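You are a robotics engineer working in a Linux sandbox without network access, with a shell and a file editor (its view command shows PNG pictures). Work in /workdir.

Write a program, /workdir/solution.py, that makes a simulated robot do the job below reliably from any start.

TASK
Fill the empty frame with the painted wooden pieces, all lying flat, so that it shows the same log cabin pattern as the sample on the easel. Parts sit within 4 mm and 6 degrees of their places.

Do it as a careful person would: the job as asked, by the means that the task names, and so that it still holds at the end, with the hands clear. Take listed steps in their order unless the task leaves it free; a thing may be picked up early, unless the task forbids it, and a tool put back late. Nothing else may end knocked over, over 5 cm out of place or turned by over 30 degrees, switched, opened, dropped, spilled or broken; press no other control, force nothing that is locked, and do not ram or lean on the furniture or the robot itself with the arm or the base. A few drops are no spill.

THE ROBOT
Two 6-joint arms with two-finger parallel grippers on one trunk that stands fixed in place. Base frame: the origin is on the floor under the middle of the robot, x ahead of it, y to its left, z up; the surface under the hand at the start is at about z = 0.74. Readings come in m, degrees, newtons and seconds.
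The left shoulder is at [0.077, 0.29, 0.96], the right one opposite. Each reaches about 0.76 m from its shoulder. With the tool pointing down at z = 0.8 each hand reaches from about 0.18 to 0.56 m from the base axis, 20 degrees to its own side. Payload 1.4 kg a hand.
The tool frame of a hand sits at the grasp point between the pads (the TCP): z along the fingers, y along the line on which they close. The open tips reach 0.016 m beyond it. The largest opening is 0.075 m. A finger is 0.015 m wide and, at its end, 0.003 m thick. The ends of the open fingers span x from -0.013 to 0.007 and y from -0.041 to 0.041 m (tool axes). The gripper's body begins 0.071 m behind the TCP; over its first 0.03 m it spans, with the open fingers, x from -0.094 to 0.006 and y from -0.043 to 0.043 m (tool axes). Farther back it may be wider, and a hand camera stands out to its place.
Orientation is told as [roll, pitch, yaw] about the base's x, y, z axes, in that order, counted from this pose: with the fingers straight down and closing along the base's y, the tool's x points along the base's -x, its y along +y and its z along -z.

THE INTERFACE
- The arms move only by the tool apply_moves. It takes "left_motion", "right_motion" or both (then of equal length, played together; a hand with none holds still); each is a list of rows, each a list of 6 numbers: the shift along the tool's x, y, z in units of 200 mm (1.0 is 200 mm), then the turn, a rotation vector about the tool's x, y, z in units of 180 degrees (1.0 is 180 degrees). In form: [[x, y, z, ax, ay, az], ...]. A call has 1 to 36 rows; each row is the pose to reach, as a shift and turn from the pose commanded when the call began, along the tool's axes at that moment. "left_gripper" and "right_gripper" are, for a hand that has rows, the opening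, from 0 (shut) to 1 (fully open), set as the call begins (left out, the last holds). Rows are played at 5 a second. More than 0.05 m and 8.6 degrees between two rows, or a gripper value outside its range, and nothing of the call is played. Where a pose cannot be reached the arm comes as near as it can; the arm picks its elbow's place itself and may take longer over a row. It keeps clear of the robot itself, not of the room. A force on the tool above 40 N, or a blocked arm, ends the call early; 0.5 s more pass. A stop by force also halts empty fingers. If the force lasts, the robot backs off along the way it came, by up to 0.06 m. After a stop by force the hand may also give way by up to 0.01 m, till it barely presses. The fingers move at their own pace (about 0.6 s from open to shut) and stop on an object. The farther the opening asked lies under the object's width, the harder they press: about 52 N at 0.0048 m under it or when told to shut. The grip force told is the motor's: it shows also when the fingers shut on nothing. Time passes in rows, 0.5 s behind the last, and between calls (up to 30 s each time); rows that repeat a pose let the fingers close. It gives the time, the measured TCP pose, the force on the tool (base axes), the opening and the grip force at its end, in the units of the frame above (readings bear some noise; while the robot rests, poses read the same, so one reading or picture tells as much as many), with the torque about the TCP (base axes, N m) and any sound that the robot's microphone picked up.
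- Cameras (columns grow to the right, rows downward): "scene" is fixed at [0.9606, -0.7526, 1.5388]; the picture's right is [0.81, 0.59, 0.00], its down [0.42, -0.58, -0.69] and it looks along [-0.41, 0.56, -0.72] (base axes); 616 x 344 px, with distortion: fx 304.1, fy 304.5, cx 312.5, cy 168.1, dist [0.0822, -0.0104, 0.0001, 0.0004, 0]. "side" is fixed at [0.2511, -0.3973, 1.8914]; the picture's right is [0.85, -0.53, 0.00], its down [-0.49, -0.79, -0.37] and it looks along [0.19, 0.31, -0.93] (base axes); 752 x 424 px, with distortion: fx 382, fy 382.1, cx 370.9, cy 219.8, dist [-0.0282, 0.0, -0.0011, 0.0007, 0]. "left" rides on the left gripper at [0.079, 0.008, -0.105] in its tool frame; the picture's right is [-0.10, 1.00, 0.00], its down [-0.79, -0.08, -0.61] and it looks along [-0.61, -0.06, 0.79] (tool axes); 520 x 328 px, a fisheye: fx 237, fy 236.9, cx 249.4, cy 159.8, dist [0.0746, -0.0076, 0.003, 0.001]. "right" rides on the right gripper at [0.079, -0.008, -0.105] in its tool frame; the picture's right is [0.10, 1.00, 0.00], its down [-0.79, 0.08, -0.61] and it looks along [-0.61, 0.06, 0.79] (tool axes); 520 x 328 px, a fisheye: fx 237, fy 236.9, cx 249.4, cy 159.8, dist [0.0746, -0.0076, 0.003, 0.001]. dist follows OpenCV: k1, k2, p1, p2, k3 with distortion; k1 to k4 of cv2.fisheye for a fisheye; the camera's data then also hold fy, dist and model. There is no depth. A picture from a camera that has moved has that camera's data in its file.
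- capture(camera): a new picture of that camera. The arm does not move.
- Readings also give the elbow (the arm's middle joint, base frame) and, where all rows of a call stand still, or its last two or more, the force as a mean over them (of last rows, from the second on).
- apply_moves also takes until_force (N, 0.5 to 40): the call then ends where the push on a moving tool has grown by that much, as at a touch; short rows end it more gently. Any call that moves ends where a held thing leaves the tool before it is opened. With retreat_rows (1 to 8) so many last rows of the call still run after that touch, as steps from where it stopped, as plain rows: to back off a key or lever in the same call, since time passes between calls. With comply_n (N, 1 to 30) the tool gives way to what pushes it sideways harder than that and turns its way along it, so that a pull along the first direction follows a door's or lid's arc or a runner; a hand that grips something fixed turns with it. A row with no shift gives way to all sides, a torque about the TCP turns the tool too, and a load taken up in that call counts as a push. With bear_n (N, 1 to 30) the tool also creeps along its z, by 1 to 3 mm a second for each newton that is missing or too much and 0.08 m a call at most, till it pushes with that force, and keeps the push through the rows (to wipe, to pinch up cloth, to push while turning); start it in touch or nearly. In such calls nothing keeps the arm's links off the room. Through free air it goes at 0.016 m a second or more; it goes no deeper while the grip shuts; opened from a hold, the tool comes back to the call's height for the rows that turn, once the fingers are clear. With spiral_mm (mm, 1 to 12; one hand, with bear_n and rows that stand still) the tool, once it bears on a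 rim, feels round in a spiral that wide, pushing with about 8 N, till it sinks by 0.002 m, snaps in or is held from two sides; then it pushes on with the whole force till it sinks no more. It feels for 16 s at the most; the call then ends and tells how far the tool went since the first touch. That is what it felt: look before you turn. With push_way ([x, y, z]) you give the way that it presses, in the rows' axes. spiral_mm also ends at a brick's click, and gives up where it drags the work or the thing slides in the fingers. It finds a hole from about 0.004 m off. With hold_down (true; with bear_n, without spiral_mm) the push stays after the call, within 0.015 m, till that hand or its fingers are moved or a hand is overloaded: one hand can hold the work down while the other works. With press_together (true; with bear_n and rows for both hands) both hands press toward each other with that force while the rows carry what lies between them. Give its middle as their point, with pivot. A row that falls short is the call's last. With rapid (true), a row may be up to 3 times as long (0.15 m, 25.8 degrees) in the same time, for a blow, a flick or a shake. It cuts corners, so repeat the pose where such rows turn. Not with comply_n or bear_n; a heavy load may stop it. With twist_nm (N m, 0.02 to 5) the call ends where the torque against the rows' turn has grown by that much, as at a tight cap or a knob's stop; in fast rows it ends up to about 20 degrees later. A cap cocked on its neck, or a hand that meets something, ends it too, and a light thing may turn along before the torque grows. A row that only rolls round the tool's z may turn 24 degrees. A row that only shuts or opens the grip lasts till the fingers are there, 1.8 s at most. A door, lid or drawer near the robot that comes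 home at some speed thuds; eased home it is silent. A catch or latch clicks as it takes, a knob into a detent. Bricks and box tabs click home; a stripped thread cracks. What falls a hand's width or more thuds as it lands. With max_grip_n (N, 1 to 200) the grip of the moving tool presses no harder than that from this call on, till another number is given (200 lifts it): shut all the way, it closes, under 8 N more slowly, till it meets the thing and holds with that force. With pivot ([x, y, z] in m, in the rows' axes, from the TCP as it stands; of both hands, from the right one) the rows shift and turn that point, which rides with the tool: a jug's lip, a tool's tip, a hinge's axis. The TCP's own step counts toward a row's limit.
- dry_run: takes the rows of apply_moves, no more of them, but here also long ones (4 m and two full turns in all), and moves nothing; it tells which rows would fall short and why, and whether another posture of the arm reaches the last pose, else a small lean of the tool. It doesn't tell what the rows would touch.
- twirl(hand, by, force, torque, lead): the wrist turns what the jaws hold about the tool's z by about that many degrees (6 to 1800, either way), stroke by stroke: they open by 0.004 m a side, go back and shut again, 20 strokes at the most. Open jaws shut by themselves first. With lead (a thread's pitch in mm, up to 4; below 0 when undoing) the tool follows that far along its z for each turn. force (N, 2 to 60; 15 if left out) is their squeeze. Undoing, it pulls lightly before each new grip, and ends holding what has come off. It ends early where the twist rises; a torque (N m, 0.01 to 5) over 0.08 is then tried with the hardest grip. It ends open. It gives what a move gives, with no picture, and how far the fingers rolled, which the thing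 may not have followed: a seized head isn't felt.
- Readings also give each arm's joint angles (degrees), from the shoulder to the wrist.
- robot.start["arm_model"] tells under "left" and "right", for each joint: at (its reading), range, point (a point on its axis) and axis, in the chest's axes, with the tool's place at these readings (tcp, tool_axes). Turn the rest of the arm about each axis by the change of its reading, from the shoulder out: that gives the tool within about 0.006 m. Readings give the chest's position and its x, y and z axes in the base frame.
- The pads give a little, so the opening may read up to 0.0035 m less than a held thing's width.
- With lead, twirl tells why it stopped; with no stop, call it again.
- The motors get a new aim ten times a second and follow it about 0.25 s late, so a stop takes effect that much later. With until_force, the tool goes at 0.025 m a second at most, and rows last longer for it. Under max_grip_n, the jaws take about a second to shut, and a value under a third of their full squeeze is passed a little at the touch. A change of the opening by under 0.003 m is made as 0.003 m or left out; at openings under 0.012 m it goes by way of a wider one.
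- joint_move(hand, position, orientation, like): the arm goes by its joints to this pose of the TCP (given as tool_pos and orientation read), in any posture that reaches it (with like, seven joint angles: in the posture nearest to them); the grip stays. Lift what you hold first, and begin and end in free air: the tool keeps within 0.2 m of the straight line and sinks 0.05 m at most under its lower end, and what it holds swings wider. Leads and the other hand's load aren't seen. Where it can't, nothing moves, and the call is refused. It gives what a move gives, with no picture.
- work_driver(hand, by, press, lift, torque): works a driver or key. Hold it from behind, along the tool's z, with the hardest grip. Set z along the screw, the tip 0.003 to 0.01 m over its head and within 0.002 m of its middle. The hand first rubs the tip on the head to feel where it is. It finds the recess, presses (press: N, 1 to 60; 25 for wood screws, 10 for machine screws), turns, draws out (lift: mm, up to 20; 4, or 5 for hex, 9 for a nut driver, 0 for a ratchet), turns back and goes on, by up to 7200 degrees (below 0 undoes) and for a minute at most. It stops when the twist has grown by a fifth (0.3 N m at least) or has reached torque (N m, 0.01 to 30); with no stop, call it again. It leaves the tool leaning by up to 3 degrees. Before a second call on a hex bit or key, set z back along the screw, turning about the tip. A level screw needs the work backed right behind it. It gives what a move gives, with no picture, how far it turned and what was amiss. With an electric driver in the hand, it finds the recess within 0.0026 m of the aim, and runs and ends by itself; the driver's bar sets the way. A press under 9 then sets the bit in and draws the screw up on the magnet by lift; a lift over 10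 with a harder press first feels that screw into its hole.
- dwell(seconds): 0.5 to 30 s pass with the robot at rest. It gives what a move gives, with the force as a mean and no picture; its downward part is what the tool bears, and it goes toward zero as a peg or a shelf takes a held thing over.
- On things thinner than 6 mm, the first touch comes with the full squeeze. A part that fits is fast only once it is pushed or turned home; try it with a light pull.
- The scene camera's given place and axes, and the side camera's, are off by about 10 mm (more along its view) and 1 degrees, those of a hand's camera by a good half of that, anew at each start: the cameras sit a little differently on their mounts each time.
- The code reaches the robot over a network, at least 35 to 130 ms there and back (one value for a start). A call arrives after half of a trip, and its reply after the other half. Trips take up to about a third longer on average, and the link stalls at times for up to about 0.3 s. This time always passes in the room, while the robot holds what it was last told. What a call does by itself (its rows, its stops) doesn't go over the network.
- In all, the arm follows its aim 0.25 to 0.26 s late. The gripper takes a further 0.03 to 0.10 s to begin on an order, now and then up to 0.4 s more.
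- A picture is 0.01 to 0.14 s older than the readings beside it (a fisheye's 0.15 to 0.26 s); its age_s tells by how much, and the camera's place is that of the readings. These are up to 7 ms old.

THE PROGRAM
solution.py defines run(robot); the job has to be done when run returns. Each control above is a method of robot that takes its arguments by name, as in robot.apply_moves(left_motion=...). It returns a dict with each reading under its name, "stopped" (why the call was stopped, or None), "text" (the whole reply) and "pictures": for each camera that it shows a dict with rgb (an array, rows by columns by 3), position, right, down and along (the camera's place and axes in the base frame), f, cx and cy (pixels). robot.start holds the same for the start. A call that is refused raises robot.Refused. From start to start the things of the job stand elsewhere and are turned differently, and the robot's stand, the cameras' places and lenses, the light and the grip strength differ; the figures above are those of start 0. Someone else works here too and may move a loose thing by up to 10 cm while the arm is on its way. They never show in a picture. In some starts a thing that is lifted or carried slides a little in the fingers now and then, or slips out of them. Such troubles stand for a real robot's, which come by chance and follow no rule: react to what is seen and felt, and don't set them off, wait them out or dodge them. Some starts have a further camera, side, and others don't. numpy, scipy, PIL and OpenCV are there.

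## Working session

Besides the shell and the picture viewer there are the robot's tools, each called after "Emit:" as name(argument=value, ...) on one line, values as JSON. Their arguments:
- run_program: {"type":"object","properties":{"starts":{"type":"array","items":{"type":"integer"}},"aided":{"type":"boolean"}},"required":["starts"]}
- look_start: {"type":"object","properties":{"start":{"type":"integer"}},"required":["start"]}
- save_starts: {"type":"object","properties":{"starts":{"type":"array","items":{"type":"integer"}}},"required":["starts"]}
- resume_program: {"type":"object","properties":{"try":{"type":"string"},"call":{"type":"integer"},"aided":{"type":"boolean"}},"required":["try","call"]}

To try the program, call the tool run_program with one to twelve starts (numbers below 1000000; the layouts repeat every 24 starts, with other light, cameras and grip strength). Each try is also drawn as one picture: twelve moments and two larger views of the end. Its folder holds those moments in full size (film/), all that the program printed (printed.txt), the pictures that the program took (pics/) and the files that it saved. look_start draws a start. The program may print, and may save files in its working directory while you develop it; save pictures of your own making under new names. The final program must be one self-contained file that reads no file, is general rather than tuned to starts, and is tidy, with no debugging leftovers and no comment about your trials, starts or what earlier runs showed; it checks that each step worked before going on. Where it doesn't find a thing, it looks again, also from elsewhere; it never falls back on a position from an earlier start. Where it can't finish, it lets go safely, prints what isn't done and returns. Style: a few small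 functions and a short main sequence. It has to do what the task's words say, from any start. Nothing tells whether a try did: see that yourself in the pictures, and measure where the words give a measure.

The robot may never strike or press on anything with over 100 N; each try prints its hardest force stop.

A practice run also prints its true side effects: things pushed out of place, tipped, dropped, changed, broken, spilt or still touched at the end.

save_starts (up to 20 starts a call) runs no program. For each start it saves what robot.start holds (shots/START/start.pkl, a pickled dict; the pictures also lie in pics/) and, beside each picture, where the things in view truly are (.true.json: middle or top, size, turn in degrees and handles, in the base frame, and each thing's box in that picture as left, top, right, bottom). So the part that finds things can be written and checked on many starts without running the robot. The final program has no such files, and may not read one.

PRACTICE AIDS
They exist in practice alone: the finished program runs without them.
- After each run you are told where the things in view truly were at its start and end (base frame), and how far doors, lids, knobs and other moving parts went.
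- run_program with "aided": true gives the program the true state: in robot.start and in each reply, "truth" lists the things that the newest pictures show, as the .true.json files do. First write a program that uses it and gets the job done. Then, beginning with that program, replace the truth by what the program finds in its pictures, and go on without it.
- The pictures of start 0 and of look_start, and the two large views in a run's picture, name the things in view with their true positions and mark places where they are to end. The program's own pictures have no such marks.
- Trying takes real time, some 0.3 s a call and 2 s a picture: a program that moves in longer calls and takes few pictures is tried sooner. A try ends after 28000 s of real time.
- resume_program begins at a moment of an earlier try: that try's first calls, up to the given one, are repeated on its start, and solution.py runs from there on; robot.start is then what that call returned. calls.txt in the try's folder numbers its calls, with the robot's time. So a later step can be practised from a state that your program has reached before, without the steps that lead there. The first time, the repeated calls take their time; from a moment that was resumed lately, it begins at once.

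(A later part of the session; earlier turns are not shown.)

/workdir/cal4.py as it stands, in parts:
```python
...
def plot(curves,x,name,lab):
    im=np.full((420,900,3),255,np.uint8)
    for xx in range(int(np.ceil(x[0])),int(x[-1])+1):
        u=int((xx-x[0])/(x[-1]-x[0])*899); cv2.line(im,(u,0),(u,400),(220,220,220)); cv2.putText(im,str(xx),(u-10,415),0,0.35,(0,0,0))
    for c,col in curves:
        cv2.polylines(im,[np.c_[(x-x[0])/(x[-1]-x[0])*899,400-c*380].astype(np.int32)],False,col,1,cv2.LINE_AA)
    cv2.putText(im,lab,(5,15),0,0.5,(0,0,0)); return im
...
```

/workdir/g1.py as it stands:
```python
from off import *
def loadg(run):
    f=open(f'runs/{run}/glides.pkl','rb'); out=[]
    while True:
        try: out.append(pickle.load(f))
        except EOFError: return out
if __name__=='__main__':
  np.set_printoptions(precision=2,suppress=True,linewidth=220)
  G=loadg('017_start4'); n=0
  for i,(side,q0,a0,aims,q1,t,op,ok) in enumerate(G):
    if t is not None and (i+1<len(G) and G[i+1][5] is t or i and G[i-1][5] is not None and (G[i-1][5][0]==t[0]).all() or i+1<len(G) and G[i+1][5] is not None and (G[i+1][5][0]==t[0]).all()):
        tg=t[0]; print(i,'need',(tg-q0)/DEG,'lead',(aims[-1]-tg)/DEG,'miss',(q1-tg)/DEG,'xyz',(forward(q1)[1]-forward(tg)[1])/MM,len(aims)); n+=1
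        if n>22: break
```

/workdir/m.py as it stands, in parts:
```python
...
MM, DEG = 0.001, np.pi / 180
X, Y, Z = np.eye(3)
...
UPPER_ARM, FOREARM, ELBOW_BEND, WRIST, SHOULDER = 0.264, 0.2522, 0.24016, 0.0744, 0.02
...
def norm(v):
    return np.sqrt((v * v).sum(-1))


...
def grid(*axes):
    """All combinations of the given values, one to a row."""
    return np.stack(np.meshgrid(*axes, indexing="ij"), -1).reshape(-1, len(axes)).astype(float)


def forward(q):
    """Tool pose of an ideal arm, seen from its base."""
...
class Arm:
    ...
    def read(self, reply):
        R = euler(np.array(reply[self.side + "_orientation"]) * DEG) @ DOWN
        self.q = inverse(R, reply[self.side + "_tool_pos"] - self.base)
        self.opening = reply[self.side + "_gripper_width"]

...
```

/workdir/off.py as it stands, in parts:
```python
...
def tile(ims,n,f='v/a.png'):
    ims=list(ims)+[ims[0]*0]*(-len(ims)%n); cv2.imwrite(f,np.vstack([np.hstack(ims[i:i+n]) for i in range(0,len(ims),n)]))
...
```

```bash
cd /workdir && cat > g2.py <<'E'
from g1 import *
import matplotlib; matplotlib.use('Agg'); import matplotlib.pyplot as plt
def samples(run):
    out=[]
    for side,q0,a0,aims,q1,t,op,ok in loadg(run):
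        if not ok: continue
        free = t is None or t[1]
        prev = aims[-2] if t is None and len(aims)>1 else q0
        mv=q1-prev if t is None else q1-q0
        grip=t is None and len(aims)==3 and abs(aims[0]-aims[-1]).max()<1e-9
        if grip: continue
        out.append((side,q1,aims[-1],mv,free,t is None,op))
    return out
if __name__=='__main__':
  fig,ax=plt.subplots(4,4,figsize=(20,14))
  for r,(run,side) in enumerate((('017_start5','left'),('017_start5','right'),('017_start0','right'),('017_start21','right'))):
    S=[s for s in samples(run) if s[0]==side and s[4]]
    q=np.array([s[1] for s in S]); e=(q-np.array([s[2] for s in S]))/DEG; mv=np.array([s[3] for s in S])/DEG; sw=np.array([s[5] for s in S]); op=np.array([s[6] for s in S])
    reach=[norm(forward(q)[1][:,:2])]*2+[np.sin(q[:,1]+q[:,2]-ELBOW_BEND)*.25+.15*np.sin(q[:,1:4].sum(1)),np.sin(q[:,1:4].sum(1))]
    for j in range(4):
        for m_,c in ((mv[:,j]>.3,'r'),(mv[:,j]<-.3,'b')):
            ax[r,j].plot(reach[j][m_&~sw],e[m_&~sw,j],c+'.'); ax[r,j].plot(reach[j][m_&sw],e[m_&sw,j],c+'x',alpha=.4)
        ax[r,j].set_title(f'{run} {side} j{j}'); ax[r,j].set_ylim(-2,2); ax[r,j].grid()
  plt.tight_layout(); plt.savefig('v/a.png',dpi=80)
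E
python g2.py
```

```text
Traceback (most recent call last):
  File "/workdir/g2.py", line 2, in <module>
    import matplotlib; matplotlib.use('Agg'); import matplotlib.pyplot as plt
    ^^^^^^^^^^^^^^^^^
ModuleNotFoundError: No module named 'matplotlib'
```

View /workdir/v/a.png

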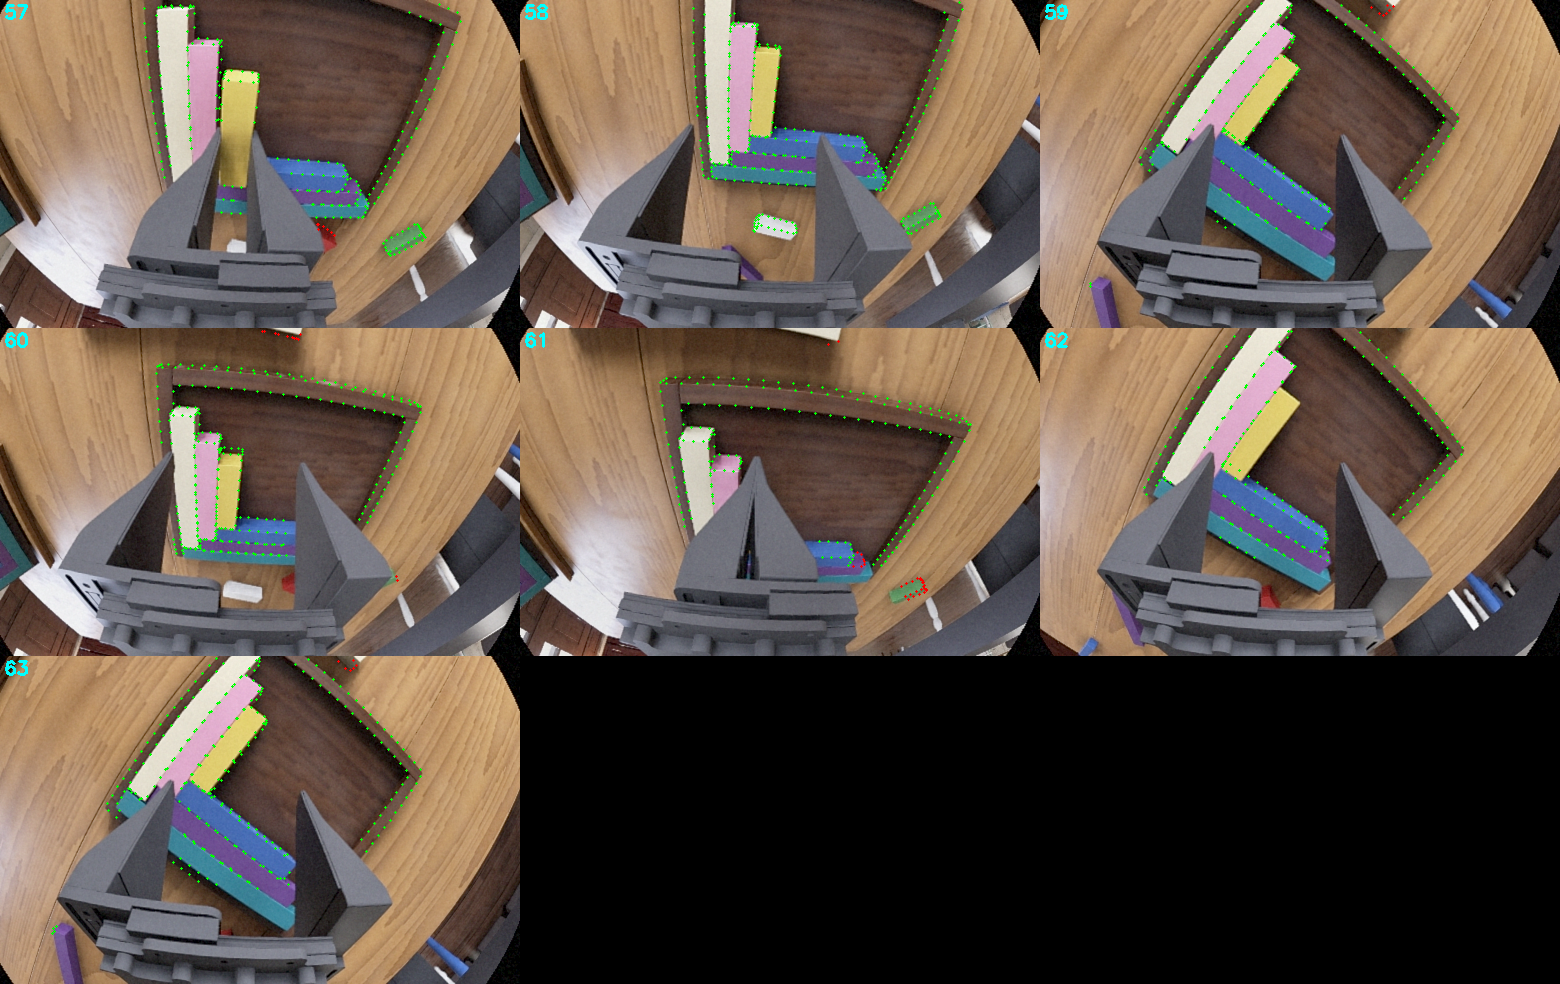

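```bash
cd /workdir && cat > plot.py <<'E'
import numpy as np,cv2
def plot(series,title='',xl=None,yl=None,size=(460,300),ystep=.5):
    im=np.full((size[1],size[0],3),255,np.uint8); X=np.concatenate([s[0] for s in series]); Y=np.concatenate([s[1] for s in series])
    xl=xl or (X.min(),X.max()); yl=yl or (Y.min(),Y.max())
    f=lambda x,y:(int(10+(x-xl[0])/(xl[1]-xl[0]+1e-12)*(size[0]-20)),int(size[1]-10-(y-yl[0])/(yl[1]-yl[0]+1e-12)*(size[1]-20)))
    for y in np.arange(np.ceil(yl[0]/ystep)*ystep,yl[1]+1e-9,ystep): cv2.line(im,f(xl[0],y),f(xl[1],y),(0,0,0) if abs(y)<1e-9 else (210,210,210))
    for x,y,c in series:
        for a,b in zip(x,y): cv2.circle(im,f(a,b),2,c,-1)
    cv2.putText(im,title+' x[%.2f,%.2f]'%tuple(xl),(5,14),0,.45,(0,0,0)); return im
E
python - <<'E'
s=open('/workdir/g2.py').read()
s=s.replace("import matplotlib; matplotlib.use('Agg'); import matplotlib.pyplot as plt","from plot import plot").replace("  fig,ax=plt.subplots(4,4,figsize=(20,14))","  ims=[]")
s=s[:s.index("        for m_,c in")]+'''        ims.append(plot([(reach[j][m_&k],e[m_&k,j],c) for m_,cs in ((mv[:,j]>.3,((0,0,255),(170,170,255))),(mv[:,j]<-.3,((255,0,0),(255,200,150)))) for k,c in zip((~sw,sw),cs)][::-1],f'{run} {side} j{j}',yl=(-2,2)))
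  tile(ims,4)
'''
open('/workdir/g2.py','w').write(s)
E
python g2.py
```

```text
(no output)
```

View /workdir/v/a.png

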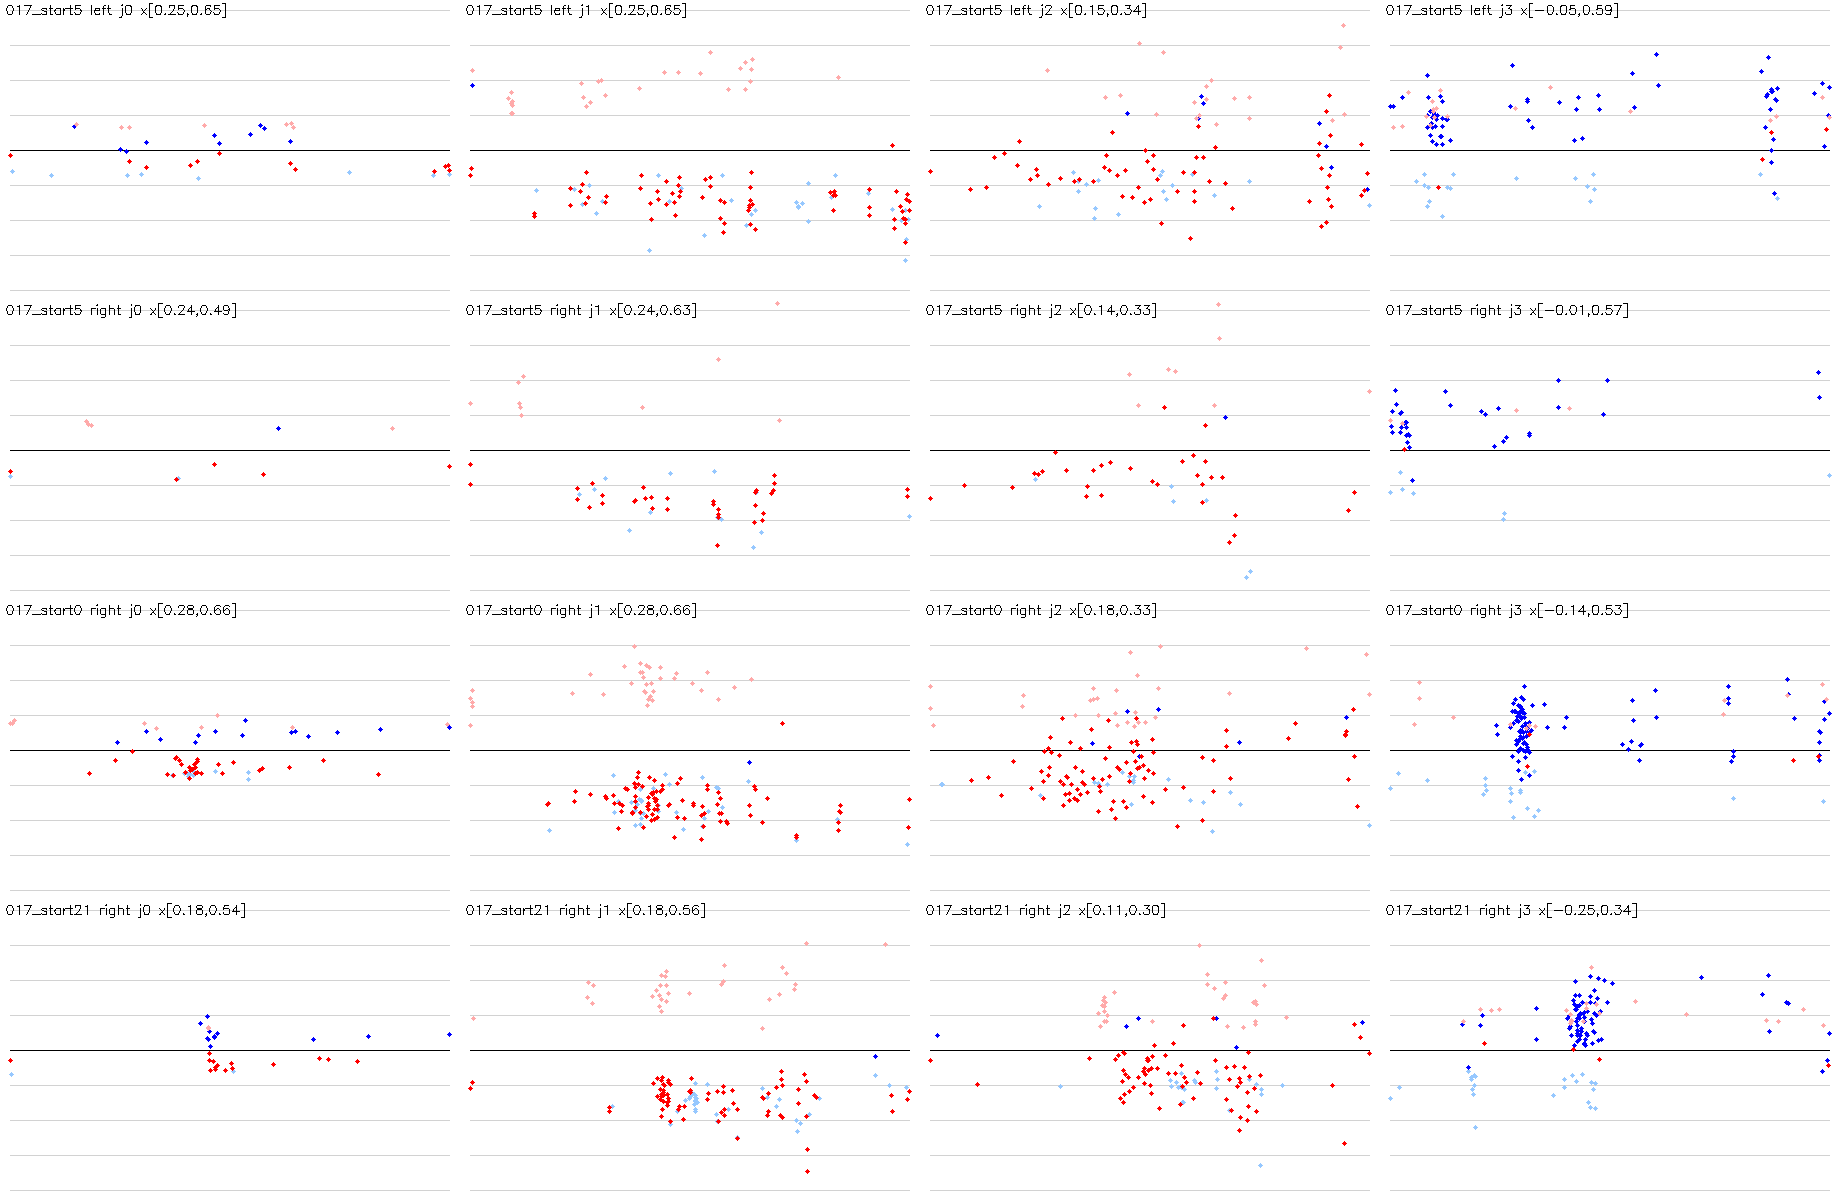

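```bash
cd /workdir && wc -l src/*.py && cat build.sh && cat src/a_base.py src/b_things.py
```

```text
  111 src/a_base.py
   97 src/b_things.py
  120 src/c_view.py
  129 src/d_arm.py
  264 src/e_world.py
  209 src/f_survey.py
  202 src/g_plan.py
  317 src/h_act.py
 1449 total
#!/bin/bash
cd /workdir; cat src/[a-y]_*.py > solution.py; [ "$1" = final ] || cat dev_tail.py $1 >> solution.py; python -c "import ast;ast.parse(open('solution.py').read())"
"""Lay the painted pieces into the frame as a log cabin pattern.

The hand cameras calibrate the arms and keep track of the frame and the pieces.
The frame is filled from its far left corner: each piece is held by its upper
half, slid against its neighbours, let go, checked and corrected if need be.
"""
import time

import cv2
import numpy as np
from scipy.optimize import linear_sum_assignment
from scipy.spatial.transform import Rotation

MM, DEG = 0.001, np.pi / 180
X, Y, Z = np.eye(3)

# ---------------------------------------------------------------- geometry

DOWN = np.diag([-1.0, 1.0, -1.0])
UPPER_ARM, FOREARM, ELBOW_BEND, WRIST, SHOULDER = 0.264, 0.2522, 0.24016, 0.0744, 0.02
WRIST_TO_TCP = np.array([0.044, 0.0, 0.1659])
JOINT_LOW = np.array([-100, -80, 32, -84, -84, -114]) * DEG
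JOINT_HIGH = np.array([100, 114, 150, 84, 84, 114]) * DEG


def rot(axis, angle):
    """Rotation matrices about one coordinate axis."""
    angle = np.asarray(angle, float)
    i, j = (axis + 1) % 3, (axis + 2) % 3
    R = np.zeros(angle.shape + (3, 3))
    R[..., axis, axis] = 1
    R[..., i, i] = R[..., j, j] = np.cos(angle)
    R[..., j, i] = np.sin(angle)
    R[..., i, j] = -R[..., j, i]
    return R


def euler(angles):
    return rot(2, angles[..., 2]) @ rot(1, angles[..., 1]) @ rot(0, angles[..., 0])


def angles_of(R):
    return Rotation.from_matrix(R).as_euler("xyz")


def apply(R, v):
    return np.einsum("...ij,...j->...i", R, v)


def unapply(R, v):
    return np.einsum("...ji,...j->...i", R, v)


def chain(*poses):
    """Compose poses, each a pair of axes and position told in the axes of the one before."""
    R, p = poses[0]
    for turn, shift in poses[1:]:
        R, p = R @ turn, p + apply(R, shift)
    return R, p


def invert(pose):
    return np.swapaxes(pose[0], -1, -2), -unapply(*pose)


def shifted(pose, shift):
    return pose[0], pose[1] + shift


def norm(v):
    return np.sqrt((v * v).sum(-1))


def wrap(angle, period=2 * np.pi):
    return (angle + period / 2) % period - period / 2


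def grid(*axes):
    """All combinations of the given values, one to a row."""
    return np.stack(np.meshgrid(*axes, indexing="ij"), -1).reshape(-1, len(axes)).astype(float)


def forward(q):
    """Tool pose of an ideal arm, seen from its base."""
    upper = q[..., 1]
    fore = upper + q[..., 2] - ELBOW_BEND
    pitch = upper + q[..., 2] + q[..., 3]
    out = SHOULDER + UPPER_ARM * np.sin(upper) + FOREARM * np.sin(fore) + WRIST * np.sin(pitch)
    up = UPPER_ARM * np.cos(upper) + FOREARM * np.cos(fore) + WRIST * np.cos(pitch)
    R = rot(2, q[..., 0]) @ rot(1, pitch) @ rot(0, q[..., 4]) @ rot(2, q[..., 5])
    wrist = np.stack([out * np.cos(q[..., 0]), out * np.sin(q[..., 0]), up], -1)
    return R, wrist + R @ WRIST_TO_TCP


def inverse(R, p, straightest=1.0):
    """Joint angles of an ideal arm; out of reach, its elbow is as straight as allowed."""
    wrist = p - R @ WRIST_TO_TCP
    swing = np.arctan2(wrist[..., 1], wrist[..., 0])
    M = rot(2, -swing) @ R
    pitch = np.arctan2(M[..., 0, 2], M[..., 2, 2]) % (2 * np.pi)
    out = norm(wrist[..., :2]) - SHOULDER - WRIST * np.sin(pitch)
    up = wrist[..., 2] - WRIST * np.cos(pitch)
    cosine = (out**2 + up**2 - UPPER_ARM**2 - FOREARM**2) / (2 * UPPER_ARM * FOREARM)
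    bend = np.arccos(np.clip(cosine, -1, straightest))
    upper = np.arctan2(out, up) - np.arctan2(FOREARM * np.sin(bend), UPPER_ARM + FOREARM * np.cos(bend))
    elbow = bend + ELBOW_BEND
    lean = -np.arcsin(np.clip(M[..., 1, 2], -1, 1))
    roll = np.arctan2(M[..., 1, 0], M[..., 1, 1])
    return np.stack([swing, upper, elbow, pitch - upper - elbow, lean, roll], -1)


# ---------------------------------------------------------------- the things

TABLE = 0.74
STRIP = 18 * MM
FRAME_OUT, FRAME_IN, FRAME_HEIGHT, FRAME_FLOOR = 103 * MM, 91 * MM, 14 * MM, 6 * MM
FLOOR = FRAME_FLOOR - FRAME_HEIGHT / 2
COLOURS = ["red", "white", "green", "yellow", "blue", "pink", "purple", "cream", "teal"]
RED, WHITE, CREAM, DARK, OTHER, HIDDEN = 0, 1, 7, 9, 10, 11
SIGNS = grid(*[[-1, 1]] * 3)


def face_edges(half, offset=0.0):
    """Samples along the edges of a box: point, along, outward, face normal, (share, room, 0)."""
    rows = []
    for face, side, along in [(0, 1, 2), (0, 2, 1), (1, 0, 2), (1, 2, 0), (2, 0, 1), (2, 1, 0)]:
        count = max(3, round(half[along] / (4.5 * MM)))
        for up, out in grid([-1, 1], [-1, 1]):
            normal, outward, tangent = up * np.eye(3)[face], out * np.eye(3)[side], np.eye(3)[along]
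            for step in (2 * np.arange(count) + 1) / count - 1:
                point = offset + (normal + outward + step * tangent) * half
                rows.append([point, tangent, outward, normal, [count**-0.5, min(half[side], 6 * MM), 0]])
    return np.array(rows)


class Body:
    """A rigid thing whose pose is tracked in the room, in the frame or in a hand."""

    def __init__(self, colour, size, slot=None):
        self.colour, self.half, self.slot = colour, np.array(size) / 2, slot
        self.paint = WHITE if colour == CREAM else colour
        self.parent, self.known, self.seen, self.play, self.fit, self.shown = None, False, False, None, 0.0, 0.0
        self.flips = rot(2, np.arange(0, 360, 90 if size[0] == size[1] else 180) * DEG)
        self.boxes = [(np.zeros(3), self.half)]
        self.edges = face_edges(self.half)

    def __str__(self):
        return f"{COLOURS[self.colour]} piece of {2 * self.half[0] / MM:.0f} mm"


def make_frame():
    frame = Body(DARK, [2 * FRAME_OUT, 2 * FRAME_OUT, FRAME_HEIGHT])
    middle, thick = (FRAME_OUT + FRAME_IN) / 2, (FRAME_OUT - FRAME_IN) / 2
    frame.boxes = [(side * middle * axis, frame.half - (FRAME_OUT - thick) * axis)
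                   for axis in (X, Y) for side in (-1, 1)]
    inner = face_edges(np.array([FRAME_IN, FRAME_IN, FRAME_HEIGHT / 2]))
    inner = inner[inner[:, 3, 2] > 0]
    inner[:, 2] *= -1
    frame.edges = np.concatenate([frame.edges, inner])
    return frame


def make_pieces():
    """The log cabin: strips wind clockwise round the square; x is the sample's top, y its left."""
    pieces = [Body(RED, [2 * STRIP, 2 * STRIP, STRIP], (np.zeros(2), 0))]
    low, high = np.full(2, -STRIP), np.full(2, STRIP)
    for n in range(16):
        across, side = [(0, 1), (1, -1), (0, -1), (1, 1)][n % 4]
        centre, rim = (low + high) / 2, high if side > 0 else low
        centre[across] = rim[across] + side * STRIP / 2
        pieces.append(Body(1 + n // 2, [(high - low)[1 - across], STRIP, STRIP], (centre, 1 - across)))
        rim[across] += side * STRIP
    return pieces


def slot_half(piece):
    return piece.half[[piece.slot[1], 1 - piece.slot[1]]]


# Sections of a finger from its tip up: z, x of its back and front, y of its inner and outer face.
FINGER = np.array([[16, -5, 4, 0, 3], [8, -13, 7, 0, 4], [-11, -31, 7, 0, 7], [-52, -68, 7, 2, 22], [-66, -75, 7, 3, 24]]) * MM
PALM = np.array([-43, 0, -100]) * MM, np.array([52, 50, 36]) * MM
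CAMERA_BOX = np.array([84, 0, -112]) * MM, np.array([24, 30, 22]) * MM


def finger_sections(opening):
    """Corners of both fingers in tool axes, by finger, section and corner."""
    return np.array([[[[x, side * (opening / 2 + y), z] for x in (back, front) for y in (inner, outer)]
                      for z, back, front, inner, outer in FINGER] for side in (-1, 1)])


def wireframe(corners, steps):
    """Points on all lines between the given corners."""
    share = np.linspace(0, 1, steps)[:, None, None]
    first, second = np.triu_indices(len(corners), 1)
    return (corners[first] * share + corners[second] * (1 - share)).reshape(-1, 3)


def finger_points(opening):
    return np.concatenate([np.linspace(finger[n], finger[n + 1], steps, endpoint=False).reshape(-1, 3)
                           for finger in finger_sections(opening) for n, steps in enumerate((2, 4, 4))])


def body_points():
    lattice = grid(*[np.linspace(-1, 1, 4)] * 3)
    return np.concatenate([centre + lattice[abs(lattice).max(1) == 1] * half for centre, half in (PALM, CAMERA_BOX)])
```

```bash
cd /workdir && cat src/c_view.py src/d_arm.py
```

```text
# ---------------------------------------------------------------- pictures

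HUES = {"red": (-12, 10), "green": (84, 156), "teal": (164, 204), "blue": (208, 242),
        "purple": (248, 290), "pink": (292, 346), "yellow": (40, 72)}


class View:
    """One fisheye picture from a hand, with the arm's readings at that moment."""

    def __init__(self, picture, arm):
        self.arm, self.q, self.opening = arm, arm.joints_in(picture), arm.opening
        self.rgb = np.ascontiguousarray(picture["rgb"], np.uint8)
        self.size = np.array(self.rgb.shape[1::-1])
        self.focal = np.array([picture["f"], picture["fy"]])
        self.centre = np.array([picture["cx"], picture["cy"]])
        self.lens = np.r_[picture["dist"][::-1], 1]
        self.labels = None

    def pixels(self, points):
        """Where points given in camera axes appear."""
        off_axis = norm(points[..., :2]) + 1e-12
        angle = np.minimum(np.arctan2(off_axis, points[..., 2]), 1.5)
        scale = angle * np.polyval(self.lens, angle**2) / off_axis
        return points[..., :2] * scale[..., None] * self.focal + self.centre

    def project(self, points):
        R, p = self.arm.camera(self.q)
        return self.pixels((points - p) @ R)

    def on_plane(self, pixels, height, error=None):
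        """Where the rays through these pixels meet a level plane."""
        flat = (pixels - self.centre) / self.focal
        angle = radius = norm(flat) + 1e-12
        for _ in range(5):
            angle = radius / np.polyval(self.lens, angle**2)
        R, p = self.arm.camera(self.q, error)
        rays = np.c_[flat * (np.sin(angle) / radius)[:, None], np.cos(angle)] @ np.swapaxes(R, -1, -2)
        return p[..., None, :] + rays * (height - p[..., None, 2:]) / np.minimum(rays[..., 2:], -1e-3)

    def hide(self, labels, corners, rim=1):
        """Mark as hidden what the convex body with these corners covers."""
        pixels = self.project(wireframe(corners, 7))
        pixels = pixels[norm(pixels - self.centre) < 1.55 * self.focal[0]]
        if len(pixels):
            hull = cv2.convexHull(pixels.round().astype(np.int32))
            cv2.fillConvexPoly(labels, hull, HIDDEN)
            cv2.polylines(labels, [hull], True, HIDDEN, rim)

    def label(self):
        """Sort the pixels by paint; those covered by the hand count as hidden."""
        smooth = cv2.GaussianBlur(self.rgb.astype(np.float32), (0, 0), 0.7)
        hue, saturation, value = cv2.split(cv2.cvtColor(smooth * self.arm.balance, cv2.COLOR_RGB2HSV))
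        tone = {name: (hue - low) % 360 < high - low for name, (low, high) in HUES.items()}
        tone["white"] = tone["cream"] = (value > 0.8) & (saturation < np.interp(hue, [25, 35, 48, 72, 85], [0.1, 0.2, 0.3, 0.3, 0.1]))
        tone["pink"] &= (saturation > 0.12) & (saturation < 0.62) & (value > 0.6)
        for name, least in (("red", 0.65), ("yellow", 0.4), ("green", 0.3), ("teal", 0.38), ("blue", 0.45), ("purple", 0.35)):
            tone[name] &= (saturation > least) & (value > 0.12)
        dark = (value < 0.7) & ((hue < 22) | (hue > 180) | (saturation < 0.3))
        self.labels = np.select([tone[name] for name in COLOURS] + [dark], list(range(10)), OTHER).astype(np.uint8)
        R, p = self.arm.tool(self.q)
        parts = [finger[i:i + 2].reshape(-1, 3) for finger in finger_sections(self.opening) for i in range(4)]
        for corners in parts + [PALM[0] + SIGNS * PALM[1]]:
            self.hide(self.labels, p + corners @ R.T, 6)
        rows, columns = np.indices(self.labels.shape)
        self.labels[np.hypot(columns - self.centre[0], rows - self.centre[1]) > 1.16 * self.focal[0]] = HIDDEN
        self.labels[:2] = self.labels[-2:] = self.labels[:, :2] = self.labels[:, -2:] = HIDDEN

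    def at(self, pixels, image=None):
        index = np.clip(pixels + 0.5, 0, self.size - 1).astype(int)
        return (self.labels if image is None else image)[index[..., 1], index[..., 0]]

    def patches(self, paint, labels=None):
        """The pixels of every patch of this paint that is wholly in sight."""
        near_hidden = cv2.dilate(np.uint8(self.labels == HIDDEN), np.ones((3, 3))) > 0
        count, patches, stats, _ = cv2.connectedComponentsWithStats(np.uint8((self.labels if labels is None else labels) == paint))
        return [np.argwhere(patches == n)[:, ::-1] for n in range(1, count)
                if stats[n, 4] > 80 and not near_hidden[patches == n].any()]

    def find_edges(self, pixels, inner, normal, reach):
        """Search across each expected edge for the step that leaves the face's colour."""
        image, taps = self.rgb.astype(np.float32), np.array([[-1], [0], [1]])
        tangent = (normal[:, ::-1] * [1, -1])[:, None, None]

        def sample(centres):
            spots = (centres[:, :, None] + taps * tangent).reshape(len(pixels), -1, 2).astype(np.float32)
            return cv2.remap(image, spots, None, cv2.INTER_LINEAR).reshape(len(pixels), -1, 3, 3).mean(2)

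        steps = np.arange(-reach - 2, reach + 2.1, 0.5)
        profile = sample(pixels[:, None] + steps[:, None] * normal[:, None])
        slope = norm(profile[:, 5:-3] - profile[:, 3:-5])
        jump = norm(profile[:, 7:-1] - profile[:, 1:-7])
        foreign = norm(profile[:, 1:-7] - sample(inner[:, None]))
        score = (slope * np.exp(-(foreign / (0.5 * jump + 5)) ** 2))[:, 1:-1]
        score *= (slope[:, 1:-1] >= slope[:, 2:]) & (slope[:, 1:-1] >= slope[:, :-2])
        best, rows = score.argmax(1), np.arange(len(pixels))
        before, peak, after = (slope[rows, best + k] for k in range(3))
        shift = steps[best + 5] + 0.25 * np.clip((before - after) / (before - 2 * peak + after - 1e-6), -1, 1)
        return pixels + shift[:, None] * normal, score[rows, best]


def fingertip_pixels(views):
    """The open fingers are the part of the picture that never shows the table's colour."""
    warmth = [cv2.GaussianBlur(view.rgb[..., 0].astype(np.float32) - view.rgb[..., 2], (0, 0), 0.7) for view in views]
    warmth = np.percentile(warmth, 80, axis=0)
    grey = np.uint8(warmth < 0.4 * np.percentile(warmth[:100], 80))
    patches = cv2.connectedComponents(grey)[1]
    hand = np.argwhere(patches == patches[-15, patches.shape[1] // 2])[:, ::-1]
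    R, p = views[0].arm.mount()
    tips = []
    for expected in views[0].pixels((fingertips(views[0].opening) - p) @ R):
        finger = hand[abs(hand[:, 0] - expected[0]) < 55]
        top = finger[:, 1].min()
        tips.append([finger[finger[:, 1] <= top + 2, 0].mean(), top])
    return np.array(tips)


def fingertips(opening):
    return np.array([[FINGER[0, 2], side * (opening / 2 + 1.2 * MM), FINGER[0, 0]] for side in (-1, 1)])


# ---------------------------------------------------------------- the arms

# What may be wrong with an arm's readings: lasting and passing joint offsets,
# shift and turn of its base, shift and turn of its camera.
ARM_DOUBT = np.r_[[3 * DEG] * 6, [0.1 * DEG] * 6, [8 * MM] * 3, [1 * DEG] * 3, [5 * MM] * 3, [0.7 * DEG] * 3]
WIDEST = 75 * MM


def camera_of(picture):
    axes = np.array([picture[key] for key in ("right", "down", "along")]).T
    return Rotation.from_matrix(axes).as_matrix(), np.array(picture["position"])


class Arm:
    """Moves one arm to true poses, allowing for its reading errors and joint friction."""

    def __init__(self, robot, side, error):
        self.robot, self.side, self.error = robot, side, error
        self.mirror = 1 if side == "right" else -1
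        self.base = np.array([0.06, -0.3 * self.mirror, 0.96])
        self.friction = np.array([0.3, 0.9, 0.52, 0.26, 0.46, 0.48]) * DEG
        self.sag = np.array([0.0, 0.1, 0.05, 0.0, 0.0, 0.0]) * DEG
        self.balance = np.ones(3, np.float32)
        self.read(robot.start)
        self.aim, self.q_seen, self.parked = None, self.q, True
        (R, p), (axes, place) = forward(self.q), camera_of(robot.start["pictures"][side])
        self.given_mount = R.T @ axes, R.T @ (place - self.base - p)

    def joints_in(self, picture):
        """The joint readings at the moment of a picture."""
        axes, place = camera_of(picture)
        R = axes @ self.given_mount[0].T
        return inverse(R, place - R @ self.given_mount[1] - self.base)

    def read(self, reply):
        R = euler(np.array(reply[self.side + "_orientation"]) * DEG) @ DOWN
        self.q = inverse(R, reply[self.side + "_tool_pos"] - self.base)
        self.opening = reply[self.side + "_gripper_width"]

    def tool(self, q=None, error=None):
        """True pose of the tool at these joint readings."""
        q, error = self.q if q is None else q, self.error if error is None else error
        R, p = forward(q + error[..., :6] + error[..., 6:12])
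        base_turn = euler(error[..., 15:18])
        return base_turn @ R, self.base + error[..., 12:15] + apply(base_turn, p)

    def mount(self, error=None):
        error = self.error if error is None else error
        return euler(error[..., 21:24]) @ self.given_mount[0], self.given_mount[1] + error[..., 18:21]

    def camera(self, q, error=None):
        (R, p), (turn, shift) = self.tool(q, error), self.mount(error)
        return R @ turn, p + apply(R, shift)

    def joints(self, R, p):
        """Joint readings at which the tool truly has this pose."""
        base_turn = euler(self.error[15:18])
        q = inverse(base_turn.T @ R, (p - self.base - self.error[12:15]) @ base_turn, np.cos(17 * DEG))
        return q - self.error[:6] - self.error[6:12]

    def leeway(self, R, p):
        """How far the joints are from their limits at these poses."""
        q = self.joints(R, p)
        q[..., 2] += min(self.error[2] + self.error[8], 0)
        return np.minimum(q - JOINT_LOW, JOINT_HIGH - q).min(-1)

    def station(self, bearing, radius, height, tilt, lean, turn):
        """Joint angles for a pose given from the arm's base, mirrored for the left arm."""
        bearing, lean, turn = np.array([bearing, lean, turn]) * self.mirror * DEG
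        R = rot(2, bearing) @ rot(1, -tilt * DEG) @ rot(0, lean) @ rot(2, turn) @ DOWN
        return inverse(R, rot(2, bearing) @ [radius, 0, height - self.base[2]])

    def jump(self, q):
        """Go by the joints through free air; this also fixes the commanded pose."""
        R, p = forward(q)
        self.read(self.robot.joint_move(hand=self.side, position=(p + self.base).tolist(),
                                        orientation=(angles_of(R @ DOWN) / DEG).tolist()))
        self.aim = q

    def play(self, aims, opening=None):
        """Command these joint angles in turn; tells whether the arm got through."""
        path = [self.aim]
        for aim in aims:
            R, p = forward(np.linspace(path[-1], aim, 11))
            turns = Rotation.from_matrix(R[:-1].transpose(0, 2, 1) @ R[1:]).magnitude()
            steps = 10 * max(norm(np.diff(p, axis=0)).max() / 0.046, turns.max() / (7.8 * DEG))
            path.extend(np.linspace(path[-1], aim, int(steps) + 2)[1:])
        grip = {} if opening is None else {self.side + "_gripper": float(np.clip(opening / WIDEST, 0, 1))}
        for first in range(1, len(path), 36):
            part = np.array(path[first:first + 36])
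            turn, shift = chain(invert(forward(self.aim)), forward(part))
            rows = np.c_[shift / 0.2, Rotation.from_matrix(turn).as_rotvec() / np.pi]
            reply = self.robot.apply_moves(**{self.side + "_motion": rows.tolist()}, **grip)
            self.read(reply)
            self.aim = part[-1]
            if reply["stopped"] or abs(self.q - self.aim).max() > 6 * DEG:
                self.jump(self.joints(*shifted(self.tool(), 0.015 * Z)))
                return False
        return True

    def glide(self, pose, opening=None, speed=0.08, within=None, free=True):
        """Move straight to a true pose, leading each joint by its friction; try again till within that distance."""
        for attempt in range(3 if within else 1):
            R, p = self.tool()
            if attempt and norm(pose[1] - p) < within:
                break
            turn = Rotation.from_matrix(R.T @ pose[0]).as_rotvec()
            count = 3 + int(5 * max(norm(pose[1] - p) / speed, norm(turn) / (20 * DEG)))
            share = np.sin(np.linspace(0, np.pi / 2, count + 1))[:, None]
            q = self.joints(R @ Rotation.from_rotvec(share * turn).as_matrix(), p + share * (pose[1] - p))
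            way = np.tanh(np.diff(q, axis=0) / np.diff(share, axis=0) / (0.1 * DEG))
            lead = self.friction * way - self.sag
            if attempt:
                lead += way * np.clip(np.sign(way) * (self.aim - self.q - lead), 0, 1.5 * DEG)
            if not self.play([*(q[1:] + lead), q[-1] + lead[-1]], opening):
                return False
            if free and not attempt:
                miss = np.clip(self.q - q[-1], -0.4 * DEG, 0.4 * DEG) * (abs(q[-1] - q[0]) > 0.5 * DEG)
                self.friction -= 0.08 * miss * way[-1]
                self.sag += 0.08 * miss
        return True

    def rise(self, height, opening=None):
        return self.glide(shifted(self.tool(), height * Z), opening, free=False)

    def grip(self, opening):
        self.play([self.q - self.sag] * 3, opening)
```

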